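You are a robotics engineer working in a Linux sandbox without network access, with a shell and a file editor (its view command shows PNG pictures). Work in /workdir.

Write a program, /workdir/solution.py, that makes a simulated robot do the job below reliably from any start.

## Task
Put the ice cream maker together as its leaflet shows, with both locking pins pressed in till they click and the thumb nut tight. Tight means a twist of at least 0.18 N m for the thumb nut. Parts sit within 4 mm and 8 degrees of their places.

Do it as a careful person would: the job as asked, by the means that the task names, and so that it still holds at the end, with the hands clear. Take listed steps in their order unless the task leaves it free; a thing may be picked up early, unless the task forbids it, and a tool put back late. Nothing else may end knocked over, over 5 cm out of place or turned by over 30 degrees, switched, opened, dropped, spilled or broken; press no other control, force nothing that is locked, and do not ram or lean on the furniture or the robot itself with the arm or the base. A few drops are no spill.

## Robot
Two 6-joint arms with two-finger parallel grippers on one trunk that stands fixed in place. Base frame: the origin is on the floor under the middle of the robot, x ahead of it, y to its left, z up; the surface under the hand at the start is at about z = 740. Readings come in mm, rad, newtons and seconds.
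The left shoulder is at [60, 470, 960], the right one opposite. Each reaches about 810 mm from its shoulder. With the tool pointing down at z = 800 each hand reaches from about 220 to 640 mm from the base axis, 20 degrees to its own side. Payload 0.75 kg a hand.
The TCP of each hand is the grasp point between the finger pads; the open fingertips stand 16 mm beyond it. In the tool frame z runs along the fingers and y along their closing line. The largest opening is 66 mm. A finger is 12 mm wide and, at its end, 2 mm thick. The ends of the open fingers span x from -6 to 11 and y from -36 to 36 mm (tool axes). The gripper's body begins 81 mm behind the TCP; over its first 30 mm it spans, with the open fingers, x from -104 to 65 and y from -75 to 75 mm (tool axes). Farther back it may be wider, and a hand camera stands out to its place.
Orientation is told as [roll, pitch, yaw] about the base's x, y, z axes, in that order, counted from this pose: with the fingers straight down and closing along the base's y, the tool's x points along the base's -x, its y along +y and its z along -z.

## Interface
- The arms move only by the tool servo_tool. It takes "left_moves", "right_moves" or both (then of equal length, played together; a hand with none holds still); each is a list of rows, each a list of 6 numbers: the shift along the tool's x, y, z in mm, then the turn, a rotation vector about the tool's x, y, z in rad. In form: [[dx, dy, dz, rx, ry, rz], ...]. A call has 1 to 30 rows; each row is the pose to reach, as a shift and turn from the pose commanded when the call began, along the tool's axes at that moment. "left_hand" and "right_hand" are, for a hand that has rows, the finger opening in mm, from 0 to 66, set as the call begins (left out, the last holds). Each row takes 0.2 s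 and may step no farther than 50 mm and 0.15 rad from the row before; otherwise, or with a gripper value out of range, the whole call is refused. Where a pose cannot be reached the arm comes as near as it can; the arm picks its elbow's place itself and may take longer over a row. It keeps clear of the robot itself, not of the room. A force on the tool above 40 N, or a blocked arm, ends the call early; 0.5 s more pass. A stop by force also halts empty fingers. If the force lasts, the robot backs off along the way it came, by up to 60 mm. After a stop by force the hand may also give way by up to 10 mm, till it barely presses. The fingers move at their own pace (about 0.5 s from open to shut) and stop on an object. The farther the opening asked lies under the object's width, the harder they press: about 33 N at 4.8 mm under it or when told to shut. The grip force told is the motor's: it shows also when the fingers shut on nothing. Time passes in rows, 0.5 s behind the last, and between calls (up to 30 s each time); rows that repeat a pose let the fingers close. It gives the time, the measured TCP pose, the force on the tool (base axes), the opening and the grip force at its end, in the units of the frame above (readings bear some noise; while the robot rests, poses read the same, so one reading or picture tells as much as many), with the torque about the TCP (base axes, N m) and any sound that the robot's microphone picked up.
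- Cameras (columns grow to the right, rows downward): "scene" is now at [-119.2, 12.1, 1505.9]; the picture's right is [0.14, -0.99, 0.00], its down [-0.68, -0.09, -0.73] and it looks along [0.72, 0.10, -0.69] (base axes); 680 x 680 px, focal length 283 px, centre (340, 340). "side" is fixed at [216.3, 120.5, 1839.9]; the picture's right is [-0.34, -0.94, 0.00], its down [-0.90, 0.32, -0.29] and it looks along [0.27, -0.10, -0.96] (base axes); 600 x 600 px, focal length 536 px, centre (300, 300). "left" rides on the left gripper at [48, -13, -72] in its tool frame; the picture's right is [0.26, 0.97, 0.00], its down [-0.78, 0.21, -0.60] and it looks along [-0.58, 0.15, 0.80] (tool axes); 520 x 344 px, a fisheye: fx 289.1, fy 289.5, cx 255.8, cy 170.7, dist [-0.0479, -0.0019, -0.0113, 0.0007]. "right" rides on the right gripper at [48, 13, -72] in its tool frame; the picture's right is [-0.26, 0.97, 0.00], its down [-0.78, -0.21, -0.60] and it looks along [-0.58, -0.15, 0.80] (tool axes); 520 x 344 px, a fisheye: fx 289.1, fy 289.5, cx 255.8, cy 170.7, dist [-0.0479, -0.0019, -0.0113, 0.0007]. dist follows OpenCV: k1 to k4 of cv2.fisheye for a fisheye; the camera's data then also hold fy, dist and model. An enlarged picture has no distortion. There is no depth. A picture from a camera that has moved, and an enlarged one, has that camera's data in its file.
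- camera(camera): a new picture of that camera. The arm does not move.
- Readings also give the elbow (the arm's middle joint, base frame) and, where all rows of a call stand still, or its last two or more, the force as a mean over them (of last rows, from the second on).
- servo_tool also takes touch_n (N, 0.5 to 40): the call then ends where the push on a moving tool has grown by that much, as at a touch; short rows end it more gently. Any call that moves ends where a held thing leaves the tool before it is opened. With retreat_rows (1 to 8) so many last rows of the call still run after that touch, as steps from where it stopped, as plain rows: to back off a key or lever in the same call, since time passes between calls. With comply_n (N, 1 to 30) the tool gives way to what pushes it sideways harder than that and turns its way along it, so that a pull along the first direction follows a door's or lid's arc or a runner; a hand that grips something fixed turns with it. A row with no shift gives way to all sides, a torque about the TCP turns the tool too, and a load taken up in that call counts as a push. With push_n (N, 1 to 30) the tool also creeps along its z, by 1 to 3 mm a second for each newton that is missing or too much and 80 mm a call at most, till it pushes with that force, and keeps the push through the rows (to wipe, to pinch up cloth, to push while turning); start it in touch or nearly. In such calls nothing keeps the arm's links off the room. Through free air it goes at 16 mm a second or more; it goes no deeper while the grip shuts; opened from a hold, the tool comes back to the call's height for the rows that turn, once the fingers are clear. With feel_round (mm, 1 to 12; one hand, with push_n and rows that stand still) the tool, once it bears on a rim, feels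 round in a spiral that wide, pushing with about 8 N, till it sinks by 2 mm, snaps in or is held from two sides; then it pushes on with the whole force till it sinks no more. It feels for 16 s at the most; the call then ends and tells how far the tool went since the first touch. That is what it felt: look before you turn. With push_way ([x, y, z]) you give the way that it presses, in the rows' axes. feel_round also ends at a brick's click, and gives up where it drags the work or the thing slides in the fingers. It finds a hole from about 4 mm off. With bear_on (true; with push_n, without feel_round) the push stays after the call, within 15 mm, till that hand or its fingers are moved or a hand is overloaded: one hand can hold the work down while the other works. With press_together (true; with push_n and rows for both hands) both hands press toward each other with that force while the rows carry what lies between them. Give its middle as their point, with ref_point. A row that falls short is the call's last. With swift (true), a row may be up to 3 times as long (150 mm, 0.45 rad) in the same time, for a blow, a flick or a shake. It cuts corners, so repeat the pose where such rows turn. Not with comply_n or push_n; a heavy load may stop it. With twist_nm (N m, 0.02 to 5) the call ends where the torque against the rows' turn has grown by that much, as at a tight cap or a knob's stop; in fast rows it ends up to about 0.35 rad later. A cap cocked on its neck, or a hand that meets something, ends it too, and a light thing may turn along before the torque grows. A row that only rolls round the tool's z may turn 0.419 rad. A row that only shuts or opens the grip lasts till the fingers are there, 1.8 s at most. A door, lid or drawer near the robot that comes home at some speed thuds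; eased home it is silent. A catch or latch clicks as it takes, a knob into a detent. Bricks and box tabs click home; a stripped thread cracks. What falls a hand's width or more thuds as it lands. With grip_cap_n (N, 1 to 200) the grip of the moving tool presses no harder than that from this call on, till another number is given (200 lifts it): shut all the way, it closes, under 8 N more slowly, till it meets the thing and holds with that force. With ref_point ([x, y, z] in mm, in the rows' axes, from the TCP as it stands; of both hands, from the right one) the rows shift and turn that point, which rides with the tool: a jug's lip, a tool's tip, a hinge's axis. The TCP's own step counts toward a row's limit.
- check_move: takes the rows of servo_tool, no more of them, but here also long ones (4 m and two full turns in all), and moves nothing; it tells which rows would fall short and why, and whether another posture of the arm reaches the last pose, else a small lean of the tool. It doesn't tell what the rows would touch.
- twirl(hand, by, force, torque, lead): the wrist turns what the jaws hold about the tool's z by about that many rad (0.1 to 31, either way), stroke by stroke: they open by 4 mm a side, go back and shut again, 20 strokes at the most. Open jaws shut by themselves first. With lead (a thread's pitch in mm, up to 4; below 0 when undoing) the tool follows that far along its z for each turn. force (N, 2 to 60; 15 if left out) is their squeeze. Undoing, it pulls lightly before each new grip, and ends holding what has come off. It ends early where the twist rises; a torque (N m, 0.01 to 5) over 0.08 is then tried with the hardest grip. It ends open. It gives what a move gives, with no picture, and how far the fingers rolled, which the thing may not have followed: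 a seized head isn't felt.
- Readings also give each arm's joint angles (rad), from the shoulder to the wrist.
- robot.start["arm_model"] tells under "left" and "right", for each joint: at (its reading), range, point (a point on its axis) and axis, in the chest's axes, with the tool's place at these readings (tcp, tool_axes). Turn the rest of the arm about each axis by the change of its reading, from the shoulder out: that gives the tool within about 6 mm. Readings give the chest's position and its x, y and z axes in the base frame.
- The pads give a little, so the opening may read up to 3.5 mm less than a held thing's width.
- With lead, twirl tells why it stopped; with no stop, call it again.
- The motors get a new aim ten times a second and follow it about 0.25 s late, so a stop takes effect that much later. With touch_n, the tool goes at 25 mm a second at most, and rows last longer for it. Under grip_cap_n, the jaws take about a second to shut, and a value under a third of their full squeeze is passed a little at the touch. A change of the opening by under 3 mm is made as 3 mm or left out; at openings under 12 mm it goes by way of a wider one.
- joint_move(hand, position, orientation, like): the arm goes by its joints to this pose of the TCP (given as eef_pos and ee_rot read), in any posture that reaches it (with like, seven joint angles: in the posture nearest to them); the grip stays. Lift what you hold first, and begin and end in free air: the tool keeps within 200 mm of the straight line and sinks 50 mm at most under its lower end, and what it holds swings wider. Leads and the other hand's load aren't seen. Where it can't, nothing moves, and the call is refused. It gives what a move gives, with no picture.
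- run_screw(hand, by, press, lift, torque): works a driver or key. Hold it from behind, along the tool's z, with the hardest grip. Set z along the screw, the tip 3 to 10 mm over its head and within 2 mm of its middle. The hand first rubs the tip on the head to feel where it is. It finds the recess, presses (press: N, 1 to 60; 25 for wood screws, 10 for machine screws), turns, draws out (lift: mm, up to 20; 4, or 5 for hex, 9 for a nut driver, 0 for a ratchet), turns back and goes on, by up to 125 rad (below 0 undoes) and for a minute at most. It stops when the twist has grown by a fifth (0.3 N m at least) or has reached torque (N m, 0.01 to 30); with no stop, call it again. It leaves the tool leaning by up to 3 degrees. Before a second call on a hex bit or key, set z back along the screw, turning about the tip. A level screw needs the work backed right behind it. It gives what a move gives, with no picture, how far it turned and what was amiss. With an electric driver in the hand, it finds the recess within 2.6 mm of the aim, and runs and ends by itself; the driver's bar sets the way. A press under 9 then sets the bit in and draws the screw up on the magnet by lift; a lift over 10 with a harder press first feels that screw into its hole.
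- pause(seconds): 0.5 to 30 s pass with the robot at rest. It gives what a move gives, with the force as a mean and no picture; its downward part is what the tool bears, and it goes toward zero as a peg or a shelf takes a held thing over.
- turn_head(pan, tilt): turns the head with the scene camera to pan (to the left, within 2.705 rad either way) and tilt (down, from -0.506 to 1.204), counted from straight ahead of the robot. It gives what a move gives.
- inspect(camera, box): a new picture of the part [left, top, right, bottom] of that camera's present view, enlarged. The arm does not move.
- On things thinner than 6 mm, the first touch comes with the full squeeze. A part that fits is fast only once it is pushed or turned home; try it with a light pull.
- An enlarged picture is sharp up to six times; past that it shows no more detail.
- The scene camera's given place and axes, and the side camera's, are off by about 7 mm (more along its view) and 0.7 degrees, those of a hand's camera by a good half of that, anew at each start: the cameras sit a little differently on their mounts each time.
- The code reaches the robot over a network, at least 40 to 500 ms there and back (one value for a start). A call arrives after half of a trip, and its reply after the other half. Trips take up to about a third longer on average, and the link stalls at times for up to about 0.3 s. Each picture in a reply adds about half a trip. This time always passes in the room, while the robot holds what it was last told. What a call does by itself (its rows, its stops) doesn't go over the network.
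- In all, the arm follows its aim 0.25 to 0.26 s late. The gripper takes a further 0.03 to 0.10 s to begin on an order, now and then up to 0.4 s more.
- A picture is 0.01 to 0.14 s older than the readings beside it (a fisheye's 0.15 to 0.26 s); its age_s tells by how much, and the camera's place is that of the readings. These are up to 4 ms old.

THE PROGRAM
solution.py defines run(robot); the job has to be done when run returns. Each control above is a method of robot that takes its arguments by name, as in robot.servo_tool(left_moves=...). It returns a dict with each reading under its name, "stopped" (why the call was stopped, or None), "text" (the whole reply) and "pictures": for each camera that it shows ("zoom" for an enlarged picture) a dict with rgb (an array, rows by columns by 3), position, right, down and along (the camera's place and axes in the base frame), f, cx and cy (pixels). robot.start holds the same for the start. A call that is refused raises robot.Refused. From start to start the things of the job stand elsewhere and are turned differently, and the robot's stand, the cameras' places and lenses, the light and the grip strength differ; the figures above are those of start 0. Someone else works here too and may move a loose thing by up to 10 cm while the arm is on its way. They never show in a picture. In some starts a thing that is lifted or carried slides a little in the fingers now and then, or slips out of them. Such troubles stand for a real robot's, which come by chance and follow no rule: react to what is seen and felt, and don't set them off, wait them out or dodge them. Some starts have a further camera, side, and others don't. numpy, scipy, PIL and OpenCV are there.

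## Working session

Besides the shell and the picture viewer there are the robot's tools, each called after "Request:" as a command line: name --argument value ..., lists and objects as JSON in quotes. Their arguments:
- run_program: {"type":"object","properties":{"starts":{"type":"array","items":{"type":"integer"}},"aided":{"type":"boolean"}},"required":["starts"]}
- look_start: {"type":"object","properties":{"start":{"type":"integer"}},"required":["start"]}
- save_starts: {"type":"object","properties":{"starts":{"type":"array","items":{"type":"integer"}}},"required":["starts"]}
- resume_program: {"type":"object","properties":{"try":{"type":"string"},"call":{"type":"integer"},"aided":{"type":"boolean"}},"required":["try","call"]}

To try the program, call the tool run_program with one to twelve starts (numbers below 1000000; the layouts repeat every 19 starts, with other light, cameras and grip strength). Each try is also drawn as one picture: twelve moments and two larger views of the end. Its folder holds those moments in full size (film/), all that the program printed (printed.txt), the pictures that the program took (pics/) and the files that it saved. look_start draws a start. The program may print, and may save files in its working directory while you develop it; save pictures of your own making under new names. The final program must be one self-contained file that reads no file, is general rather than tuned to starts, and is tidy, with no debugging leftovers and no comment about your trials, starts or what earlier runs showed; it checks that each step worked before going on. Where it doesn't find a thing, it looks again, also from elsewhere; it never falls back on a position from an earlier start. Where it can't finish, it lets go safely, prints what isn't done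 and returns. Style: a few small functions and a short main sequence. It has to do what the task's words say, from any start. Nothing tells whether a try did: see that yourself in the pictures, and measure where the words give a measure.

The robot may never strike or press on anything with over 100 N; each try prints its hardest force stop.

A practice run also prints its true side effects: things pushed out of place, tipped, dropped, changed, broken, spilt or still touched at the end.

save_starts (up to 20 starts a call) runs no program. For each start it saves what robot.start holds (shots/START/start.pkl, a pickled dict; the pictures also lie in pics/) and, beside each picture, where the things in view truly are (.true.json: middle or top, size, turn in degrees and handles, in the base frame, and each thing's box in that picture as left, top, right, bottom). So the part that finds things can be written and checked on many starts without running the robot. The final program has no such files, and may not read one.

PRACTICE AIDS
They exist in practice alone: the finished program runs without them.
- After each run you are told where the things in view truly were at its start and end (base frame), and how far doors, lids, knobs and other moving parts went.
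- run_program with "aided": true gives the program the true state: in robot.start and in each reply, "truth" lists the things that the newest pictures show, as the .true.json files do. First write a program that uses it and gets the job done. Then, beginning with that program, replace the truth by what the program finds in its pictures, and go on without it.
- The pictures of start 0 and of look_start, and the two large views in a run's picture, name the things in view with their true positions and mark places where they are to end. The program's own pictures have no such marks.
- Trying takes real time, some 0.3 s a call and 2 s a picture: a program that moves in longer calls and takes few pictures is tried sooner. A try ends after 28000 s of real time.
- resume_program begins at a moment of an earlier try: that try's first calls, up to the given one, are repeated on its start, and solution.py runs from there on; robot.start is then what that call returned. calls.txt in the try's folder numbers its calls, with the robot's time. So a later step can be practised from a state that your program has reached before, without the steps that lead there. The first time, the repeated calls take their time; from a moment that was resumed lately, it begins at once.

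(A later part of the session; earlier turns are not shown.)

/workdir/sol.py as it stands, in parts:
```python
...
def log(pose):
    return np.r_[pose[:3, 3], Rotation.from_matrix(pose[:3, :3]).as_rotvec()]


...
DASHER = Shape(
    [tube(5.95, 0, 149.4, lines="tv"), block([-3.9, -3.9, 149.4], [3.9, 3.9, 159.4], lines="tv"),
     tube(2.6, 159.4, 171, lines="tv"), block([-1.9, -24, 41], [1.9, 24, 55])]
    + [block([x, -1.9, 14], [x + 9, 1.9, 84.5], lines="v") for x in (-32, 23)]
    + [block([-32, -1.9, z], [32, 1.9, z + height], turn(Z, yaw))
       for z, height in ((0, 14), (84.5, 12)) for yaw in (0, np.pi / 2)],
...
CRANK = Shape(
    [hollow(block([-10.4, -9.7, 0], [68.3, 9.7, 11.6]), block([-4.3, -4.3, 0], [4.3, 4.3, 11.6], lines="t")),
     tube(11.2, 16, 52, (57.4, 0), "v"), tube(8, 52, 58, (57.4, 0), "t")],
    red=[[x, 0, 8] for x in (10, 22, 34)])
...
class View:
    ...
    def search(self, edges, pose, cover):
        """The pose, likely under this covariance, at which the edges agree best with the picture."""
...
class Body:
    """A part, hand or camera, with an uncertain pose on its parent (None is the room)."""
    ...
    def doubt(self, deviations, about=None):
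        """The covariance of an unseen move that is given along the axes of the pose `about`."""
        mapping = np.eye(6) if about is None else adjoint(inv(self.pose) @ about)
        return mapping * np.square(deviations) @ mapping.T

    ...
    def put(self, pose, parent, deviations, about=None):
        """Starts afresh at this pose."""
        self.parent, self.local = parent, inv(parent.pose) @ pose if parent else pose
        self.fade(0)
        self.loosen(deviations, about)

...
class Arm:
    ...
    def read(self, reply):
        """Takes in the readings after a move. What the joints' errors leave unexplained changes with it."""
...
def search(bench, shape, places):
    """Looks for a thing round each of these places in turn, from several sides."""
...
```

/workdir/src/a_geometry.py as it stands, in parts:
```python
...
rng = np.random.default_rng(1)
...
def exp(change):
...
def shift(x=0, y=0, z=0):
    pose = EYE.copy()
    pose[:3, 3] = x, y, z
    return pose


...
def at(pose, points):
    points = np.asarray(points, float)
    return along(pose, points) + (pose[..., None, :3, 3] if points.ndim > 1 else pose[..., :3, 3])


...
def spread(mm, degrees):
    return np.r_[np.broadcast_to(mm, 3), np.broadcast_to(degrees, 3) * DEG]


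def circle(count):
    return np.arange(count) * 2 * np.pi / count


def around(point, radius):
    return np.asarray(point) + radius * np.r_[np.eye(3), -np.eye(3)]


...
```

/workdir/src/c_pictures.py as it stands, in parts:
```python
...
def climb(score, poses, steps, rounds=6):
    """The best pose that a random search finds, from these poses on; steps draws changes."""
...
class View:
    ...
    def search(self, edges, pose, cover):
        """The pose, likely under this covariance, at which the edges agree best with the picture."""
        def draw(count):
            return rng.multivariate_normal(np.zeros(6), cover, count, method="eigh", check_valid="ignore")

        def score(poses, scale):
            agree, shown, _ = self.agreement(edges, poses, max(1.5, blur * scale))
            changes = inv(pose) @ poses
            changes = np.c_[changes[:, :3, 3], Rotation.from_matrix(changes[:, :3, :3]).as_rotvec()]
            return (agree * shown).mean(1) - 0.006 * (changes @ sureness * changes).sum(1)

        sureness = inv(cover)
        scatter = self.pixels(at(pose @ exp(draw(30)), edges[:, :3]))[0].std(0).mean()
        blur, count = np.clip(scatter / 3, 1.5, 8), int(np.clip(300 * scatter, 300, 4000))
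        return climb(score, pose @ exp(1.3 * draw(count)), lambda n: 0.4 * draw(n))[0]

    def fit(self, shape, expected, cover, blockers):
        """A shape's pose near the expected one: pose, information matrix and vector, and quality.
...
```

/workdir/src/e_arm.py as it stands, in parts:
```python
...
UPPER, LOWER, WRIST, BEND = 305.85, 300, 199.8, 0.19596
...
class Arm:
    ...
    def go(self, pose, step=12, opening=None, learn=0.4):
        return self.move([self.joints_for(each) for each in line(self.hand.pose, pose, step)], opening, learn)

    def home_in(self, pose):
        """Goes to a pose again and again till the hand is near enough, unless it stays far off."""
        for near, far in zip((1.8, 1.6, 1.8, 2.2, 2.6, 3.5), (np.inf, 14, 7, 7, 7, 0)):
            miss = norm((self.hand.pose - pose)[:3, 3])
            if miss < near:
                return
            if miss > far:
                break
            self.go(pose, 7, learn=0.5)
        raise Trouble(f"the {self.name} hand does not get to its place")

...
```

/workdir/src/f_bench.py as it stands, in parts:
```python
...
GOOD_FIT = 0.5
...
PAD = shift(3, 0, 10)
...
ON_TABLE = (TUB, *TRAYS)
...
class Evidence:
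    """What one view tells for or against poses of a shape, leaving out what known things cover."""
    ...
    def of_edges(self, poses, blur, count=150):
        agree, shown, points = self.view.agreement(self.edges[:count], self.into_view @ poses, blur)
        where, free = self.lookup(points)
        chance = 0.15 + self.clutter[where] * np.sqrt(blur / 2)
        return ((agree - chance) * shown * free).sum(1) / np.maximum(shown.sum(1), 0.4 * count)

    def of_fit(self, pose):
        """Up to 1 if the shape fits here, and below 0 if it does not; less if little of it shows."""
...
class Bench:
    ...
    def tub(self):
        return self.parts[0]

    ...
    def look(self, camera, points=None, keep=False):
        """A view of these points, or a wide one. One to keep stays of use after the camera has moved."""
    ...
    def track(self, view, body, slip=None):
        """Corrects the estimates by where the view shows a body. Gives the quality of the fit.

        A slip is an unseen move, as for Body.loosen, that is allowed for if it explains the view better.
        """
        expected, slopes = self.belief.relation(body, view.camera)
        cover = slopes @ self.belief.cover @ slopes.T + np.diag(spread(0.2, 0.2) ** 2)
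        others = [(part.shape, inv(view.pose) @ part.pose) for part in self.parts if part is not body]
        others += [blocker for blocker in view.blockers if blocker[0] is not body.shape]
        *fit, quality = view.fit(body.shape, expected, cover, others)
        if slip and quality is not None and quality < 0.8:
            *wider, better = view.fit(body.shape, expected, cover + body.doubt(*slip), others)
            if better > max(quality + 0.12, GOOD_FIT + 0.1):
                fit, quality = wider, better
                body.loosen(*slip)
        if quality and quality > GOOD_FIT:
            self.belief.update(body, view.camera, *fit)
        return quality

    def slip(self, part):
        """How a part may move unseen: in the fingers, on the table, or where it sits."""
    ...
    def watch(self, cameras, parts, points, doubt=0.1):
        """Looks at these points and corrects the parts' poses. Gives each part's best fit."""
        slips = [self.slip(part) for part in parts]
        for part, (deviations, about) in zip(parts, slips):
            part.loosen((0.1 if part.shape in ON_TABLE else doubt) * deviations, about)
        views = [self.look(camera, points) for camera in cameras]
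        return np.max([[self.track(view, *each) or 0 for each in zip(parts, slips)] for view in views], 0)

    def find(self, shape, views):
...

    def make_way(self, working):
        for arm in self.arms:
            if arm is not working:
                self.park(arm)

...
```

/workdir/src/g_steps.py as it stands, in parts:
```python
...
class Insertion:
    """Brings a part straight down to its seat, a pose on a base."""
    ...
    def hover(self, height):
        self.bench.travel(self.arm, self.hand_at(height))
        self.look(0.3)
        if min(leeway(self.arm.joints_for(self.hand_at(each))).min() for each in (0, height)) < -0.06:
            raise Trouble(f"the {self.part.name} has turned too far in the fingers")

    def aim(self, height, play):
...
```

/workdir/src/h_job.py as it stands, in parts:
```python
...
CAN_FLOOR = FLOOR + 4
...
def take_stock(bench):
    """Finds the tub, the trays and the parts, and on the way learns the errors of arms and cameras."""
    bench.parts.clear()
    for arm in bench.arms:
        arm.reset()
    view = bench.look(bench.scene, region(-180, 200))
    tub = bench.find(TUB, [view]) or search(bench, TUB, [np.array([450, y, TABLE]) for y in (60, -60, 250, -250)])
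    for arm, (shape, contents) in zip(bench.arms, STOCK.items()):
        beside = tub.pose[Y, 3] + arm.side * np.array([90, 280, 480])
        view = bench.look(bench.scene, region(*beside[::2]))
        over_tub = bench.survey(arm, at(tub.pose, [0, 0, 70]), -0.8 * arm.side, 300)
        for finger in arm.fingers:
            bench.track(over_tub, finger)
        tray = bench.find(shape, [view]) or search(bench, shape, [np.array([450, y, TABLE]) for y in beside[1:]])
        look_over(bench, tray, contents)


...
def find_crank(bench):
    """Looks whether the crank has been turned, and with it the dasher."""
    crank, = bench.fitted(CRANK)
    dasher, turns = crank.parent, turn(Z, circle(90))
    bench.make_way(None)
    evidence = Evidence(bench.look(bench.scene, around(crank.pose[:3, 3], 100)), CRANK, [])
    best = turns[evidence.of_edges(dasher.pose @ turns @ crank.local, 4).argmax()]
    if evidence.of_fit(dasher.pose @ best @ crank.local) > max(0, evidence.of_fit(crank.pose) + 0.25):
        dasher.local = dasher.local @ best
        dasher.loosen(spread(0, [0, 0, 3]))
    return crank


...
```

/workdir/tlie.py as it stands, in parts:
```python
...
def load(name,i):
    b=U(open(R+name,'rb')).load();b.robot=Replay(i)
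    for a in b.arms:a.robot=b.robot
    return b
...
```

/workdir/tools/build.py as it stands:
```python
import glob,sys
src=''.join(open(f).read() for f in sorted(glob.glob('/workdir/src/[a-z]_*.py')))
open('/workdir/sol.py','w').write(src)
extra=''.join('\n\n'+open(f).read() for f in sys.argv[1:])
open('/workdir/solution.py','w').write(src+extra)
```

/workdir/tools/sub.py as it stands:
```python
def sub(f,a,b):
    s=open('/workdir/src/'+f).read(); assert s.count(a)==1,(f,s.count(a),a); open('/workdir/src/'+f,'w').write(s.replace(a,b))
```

View /tmp/a.png

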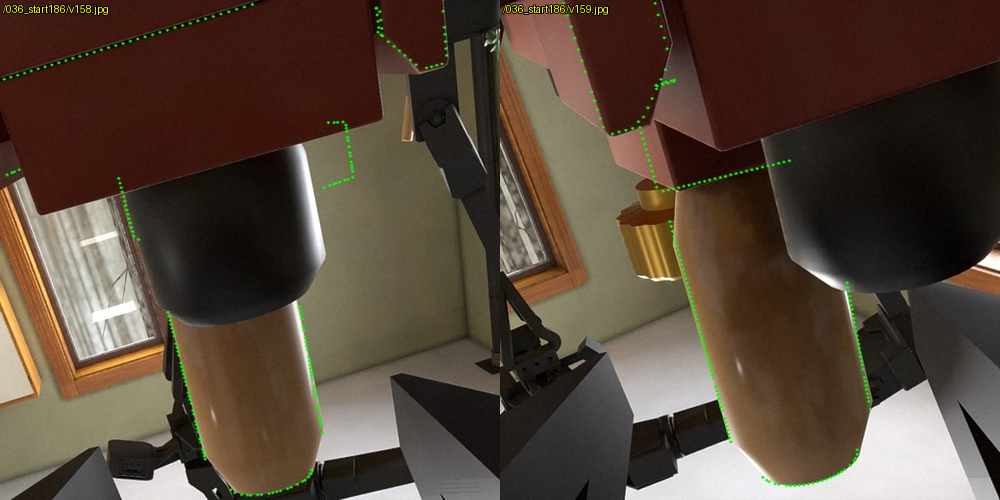

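```bash
cd /workdir; python3 - <<'E'
import sys;sys.path.insert(0,'tools')
from sub import sub
sub('a_geometry.py','''def circle(count):''','''def draw(cover, count):
    """Random small changes of pose with this covariance."""
    return rng.multivariate_normal(np.zeros(6), cover, count, method="eigh", check_valid="ignore")


def circle(count):''')
sub('c_pictures.py','''        def draw(count):
            return rng.multivariate_normal(np.zeros(6), cover, count, method="eigh", check_valid="ignore")

''','')
sub('c_pictures.py','exp(draw(30))','exp(draw(cover, 30))')
sub('c_pictures.py','exp(1.3 * draw(count)), lambda n: 0.4 * draw(n))','exp(1.3 * draw(cover, count)), lambda n: 0.4 * draw(cover, n))')
sub('f_bench.py','''        A slip is an unseen move, as for Body.loosen, that is allowed for if it explains the view better.
''','''        A slip is an unseen move, as for Body.loosen, that is allowed for if it explains the view better.
        A view from below shows too little of the tub for that.
''')
sub('f_bench.py','''        if slip and quality is not None and quality < 0.8:
''','''        if slip and quality is not None and quality < 0.8 and (view.pose[Z, Z] < 0 or body.shape not in ON_TABLE):
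''')
sub('f_bench.py','''        return np.max([[self.track(view, *each) or 0 for each in zip(parts, slips)] for view in views], 0)
''','''        fits = np.max([[self.track(view, *each) or 0 for each in zip(parts, slips)] for view in views], 0)
        for arm in self.arms:
            if arm.load is parts[-1] and fits[-1] < GOOD_FIT:
                fits[-1] = self.regain(arm, views)
        return fits

    def regain(self, arm, views):
        """Finds the part in a hand anew after it has slid or swung far. Gives its best fit."""
        def score(poses, scale):
            return sum(each.of_edges(poses, max(2, 10 * scale)) for each in evidence)

        part, pad = arm.load, arm.hand.pose @ PAD
        evidence = [Evidence(view, part.shape, []) for view in views]
        cover = part.doubt(spread([10, 1, 10], [2, 14, 2]), pad) + part.doubt(spread(0, [0, 0, 20]), shift(*pad[:3, 3]))
        pose, _ = climb(score, part.pose @ exp(draw(cover, 6000)), lambda count: 0.4 * draw(cover, count), 10)
        if sum(each.of_fit(pose) for each in evidence) > 0.3:
            part.put(pose, arm.hand, spread(2, 3), shift(*at(pose, part.shape.middle)))
        return max(self.track(view, part) or 0 for view in views)
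''')
sub('f_bench.py','''    def make_way(self, working):
        for arm in self.arms:
''','''    def upper_arm_first(self):
        """The arms in the order in which they can leave without meeting."""
        return sorted(self.arms, key=lambda arm: -at(arm.hand.pose, [0, 0, -WRIST])[Z])

    def make_way(self, working):
        for arm in self.upper_arm_first():
''')
sub('h_job.py','''    for arm in bench.arms:
        for attempt in range(5):''','''    for arm in bench.upper_arm_first():
        for attempt in range(5):''')
sub('g_steps.py','''        self.look(0.3)
''','''        self.look(0.3)
        if self.height < height - 12:
            self.arm.go(shift(z=height - self.height) @ self.arm.hand.pose)
''')
sub('e_arm.py','''zip((1.8, 1.6, 1.8, 2.2, 2.6, 3.5), (np.inf, 14, 7, 7, 7, 0))''','''zip((1.8, 1.6, 1.8, 2.2, 2.6, 2.6, 3, 3.5), (np.inf, 14, 9, 9, 7, 7, 7, 0))''')
sub('h_job.py','''    evidence = Evidence(bench.look(bench.scene, around(crank.pose[:3, 3], 100)), CRANK, [])
''','''    view = bench.look(bench.scene, around(crank.pose[:3, 3], 100))
    bench.track(view, bench.tub, bench.slip(bench.tub))
    evidence = Evidence(view, CRANK, [])
''')
E
python3 tools/build.py tools/dev.py e1.py
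cat > tsl.py <<'E'
from tlie import *
for k in range(3):
    b=load('ck_trouble_251.pkl',249)
    arm=b.arms[1];part=arm.load
    job=Insertion(b,arm,part,b.tub,b.tub.pose@shift(z=CAN_FLOOR))
    job.look(0.3);print(job.offset)
    print([ (sum(Evidence(b.look(c,None) if 0 else v,DASHER,[]).of_fit(part.pose) for v in vs)) for vs in []])
E
python3 tsl.py; grep -h "Trouble:" runs/036_start*/log.txt | sed 's/^\[[^]]*\] //' | cut -c1-110 | sort | uniq -c | sort -rn
```

```text
[-12.43 -26.07 115.73]
[]
[-12.4  -26.05 115.8 ]
[]
[-12.5  -26.13 115.59]
[]
      6 Trouble: no dasher is to be seen
      3 Trouble: the left hand does not get to its place
      2 Trouble: the locking pin is not where it was
      2 Trouble: the left arm stopped: stopped in row 8 (left hand): the held thing left the tool; the commanded pose 
      2 Trouble: the left arm is held back
      1 Trouble: the tub is not where it was
      1 Trouble: the right hand does not get to its place
      1 Trouble: the right arm is held back
      1 Trouble: the left arm stopped: stopped in row 6 (left hand): the held thing left the tool; the commanded pose 
      1 Trouble: the left arm stopped: stopped in row 5 (left hand): the held thing left the tool; the commanded pose 
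      1 Trouble: the left arm stopped: stopped in row 29 (left hand): the held thing left the tool; the commanded pose
      1 Trouble: the left arm stopped: stopped in row 14 (left hand): the held thing left the tool; the commanded pose
      1 Trouble: the left arm stopped: stopped in row 11 (left hand): the force on the tool passed its limit at 43 N (
      1 Trouble: the dasher is not where it was
      1 Trouble: the dasher is not where it should be
      1 Trouble: the cross bar has turned too far in the fingers
      1 Trouble: the crank is not where it was
```

```bash
cd /workdir; python3 - <<'E'
import glob,re
for f in sorted(glob.glob('runs/03[0-9]_start*/log.txt')):
    L=open(f).read().split('\n')
    for i,l in enumerate(L):
        if 'Trouble:' in l and ('left the tool' in l or 'slipped out' in l):
            g=[x for x in L[:i] if 'SIGHT' in x or 'FISH' in x][-1]
            mv=[x for x in L[:i] if ' move ' in x][-1]
            nx=[x for x in L[i:] if 'SIGHT' in x or 'detect' in x][:2]
            print(f[5:-8],l.split()[0],re.sub(r'.*SIGHT (.*) tilt.*',r'\1',g),'|',re.search(r'row \d+',l) and re.search(r'row \d+',l).group(),'| last',re.sub(r'.*move','',mv)[:32],'| then',[re.sub(r'^\[[^]]*\] ','',x)[:60] for x in nx])
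E
```

```text
031_start137 [515 thumb nut | row 6 | last  left 1 [542. 214. 762.] err [-1 | then ['detect thumb nut 3 1.52 [548. 221. 751.] tilt 41 1.0s', 'SIGHT thumb nut tilt 37 TRUE ([556.0, 214.0, 751.0], -92.0, ']
035_start155 [1065 crank | row 3 | last  left 1 [314.  -5. 941.] err [-0 | then ['SIGHT crank tilt 8 TRUE ([291.0, -7.0, 935.0], -166.0, 1) es', 'SIGHT crank tilt 7 TRUE ([291.0, -7.0, 935.0], -166.0, 1) es']
035_start157 [39 tub | row 28 | last  left 1 [512. 180. 892.] err [-0 | then ['detect tub 1 0.78 [383.  49. 818.] tilt 0 0.8s', 'SIGHT tub tilt 0 TRUE ([381.0, 52.0, 818.0], -65.0, 0) est-t']
035_start158 [727 crank | row 5 | last  left 1 [310.   6. 937.] err [ 0 | then ['SIGHT crank tilt 6 TRUE ([281.0, 14.0, 933.0], -168.0, 7) es', 'SIGHT crank tilt 7 TRUE ([281.0, 14.0, 933.0], -168.0, 7) es']
035_start158 [814 crank | row 11 | last  left 1 [333.  -8. 939.] err [ 0 | then ['SIGHT crank tilt 7 TRUE ([291.0, -1.0, 932.0], -179.0, 7) es']
035_start162 [41 tub | row 25 | last  right 1 [522. -77. 891.] err [  | then ['detect tub 1 0.71 [407.   2. 818.] tilt 0 0.8s', 'SIGHT tub tilt 0 TRUE ([401.0, 7.0, 818.0], 44.0, 0) est-tru']
035_start162 [306 lid | row 8 | last  right 1 [ 368. -196.  775.] err | then ['detect lid 3 2.50 [ 365. -195.  758.] tilt 0 1.2s', 'SIGHT lid tilt 0 TRUE ([360.0, -190.0, 757.0], -88.0, 0) est']
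035_start164 [688 crank | row 1 | last  left 1 [309.  14. 940.] err [1. | then ['SIGHT crank tilt 7 TRUE ([281.0, 8.0, 935.0], -175.0, 1) est', 'SIGHT crank tilt 6 TRUE ([281.0, 8.0, 935.0], -175.0, 1) est']
035_start164 [739 crank | row 3 | last  left 2 [308.  12. 940.] err [ 0 | then ['SIGHT crank tilt 1 TRUE ([282.0, 4.0, 935.0], 177.0, 1) est-', 'SIGHT crank tilt 2 TRUE ([282.0, 4.0, 935.0], 177.0, 1) est-']
035_start164 [792 crank | row 4 | last  left 1 [308.   7. 940.] err [ 0 | then ['SIGHT crank tilt 2 TRUE ([281.0, 5.0, 935.0], 177.0, 1) est-', 'SIGHT crank tilt 3 TRUE ([281.0, 5.0, 935.0], 177.0, 1) est-']
035_start164 [844 crank | row 3 | last  left 1 [306.   8. 939.] err [-0 | then ['SIGHT crank tilt 2 TRUE ([267.0, 7.0, 935.0], -179.0, 0) est', 'SIGHT crank tilt 3 TRUE ([267.0, 7.0, 935.0], -179.0, 0) est']
035_start164 [893 crank | row 3 | last  left 1 [293.  11. 941.] err [0. | then ['SIGHT crank tilt 1 TRUE ([268.0, 6.0, 935.0], 180.0, 1) est-', 'SIGHT crank tilt 1 TRUE ([268.0, 6.0, 935.0], 180.0, 1) est-']
035_start164 [936 crank | row 3 | last  left 1 [293.  11. 940.] err [-0 | then ['SIGHT crank tilt 2 TRUE ([267.0, 7.0, 935.0], 178.0, 1) est-', 'SIGHT crank tilt 2 TRUE ([267.0, 7.0, 935.0], 178.0, 1) est-']
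035_start164 [975 crank | row 3 | last  left 1 [292.  11. 941.] err [-1 | then ['SIGHT crank tilt 1 TRUE ([267.0, 8.0, 935.0], 178.0, 1) est-', 'SIGHT crank tilt 1 TRUE ([267.0, 8.0, 935.0], 178.0, 1) est-']
035_start164 [1014 crank | row 3 | last  left 2 [293.  11. 940.] err [ 0 | then []
035_start165 [553 crank | row 11 | last  left 1 [316.   9. 939.] err [ 0 | then ['SIGHT crank tilt 7 TRUE ([270.0, 22.0, 933.0], 174.0, 7) est', 'SIGHT crank tilt 7 TRUE ([270.0, 22.0, 933.0], 174.0, 7) est']
035_start165 [658 crank | row 4 | last  left 1 [305.  19. 939.] err [-0 | then ['SIGHT crank tilt 7 TRUE ([265.0, 25.0, 935.0], -179.0, 1) es', 'SIGHT crank tilt 6 TRUE ([265.0, 25.0, 935.0], -179.0, 1) es']
035_start166 [962 crank | row 9 | last  left 1 [301.  -5. 938.] err [ 0 | then ['SIGHT crank tilt 7 TRUE ([301.0, -26.0, 933.0], -53.0, 6) es', 'SIGHT crank tilt 6 TRUE ([301.0, -26.0, 933.0], -53.0, 6) es']
036_start171 [149 ice pack | row 6 | last  left 1 [543. 265. 870.] err [ 0 | then ['SIGHT ice pack tilt 0 TRUE ([629.0, 429.0, 802.0], -45.0, 0)', 'SIGHT ice pack tilt 1 TRUE ([629.0, 429.0, 802.0], -45.0, 0)']
036_start171 [199 ice pack | row 8 | last  left 3 [541. 263. 869.] err [0. | then ['detect ice pack 3 2.67 [540. 264. 808.] tilt 1 2.5s', 'SIGHT ice pack tilt 0 TRUE ([538.0, 264.0, 808.0], -1.0, 0) ']
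036_start175 [417 locking pin | row 14 | last  left 5 [490. 333. 815.] err [ 0 | then ['detect locking pin 3 2.25 [476. 301. 753.] tilt 72 1.9s', 'SIGHT locking pin tilt 75 TRUE ([485.0, 297.0, 755.0], 161.0']
036_start182 [39 tub | row 29 | last  left 4 [511. 179. 892.] err [ 0 | then ['detect tub 1 0.73 [368.  42. 822.] tilt 0 1.4s', 'SIGHT tub tilt 0 TRUE ([373.0, 42.0, 818.0], -69.0, 0) est-t']
036_start187 [282 cross bar | row 5 | last  left 4 [336. 306. 814.] err [ 3 | then ['detect cross bar 3 2.86 [338. 310. 765.] tilt 1 1.7s', 'SIGHT cross bar tilt 1 TRUE ([340.0, 309.0, 765.0], -90.0, 0']
036_start187 [543 thumb nut | row 8 | last  left 1 [429. 265. 766.] err [-0 | then ['detect thumb nut 3 1.93 [431. 261. 755.] tilt 1 1.7s', 'SIGHT thumb nut tilt 0 TRUE ([432.0, 259.0, 754.0], 73.0, 0)']
```

```bash
cd /workdir; rm -rf old/src_037; cp -r src old/src_037; python3 tools/build.py tools/dev.py e1.py; python3 -c "import ast;ast.parse(open('solution.py').read())"; tail -3 solution.py
```

```text
@guarded
def run(robot):
    go_on(Bench(robot))
```

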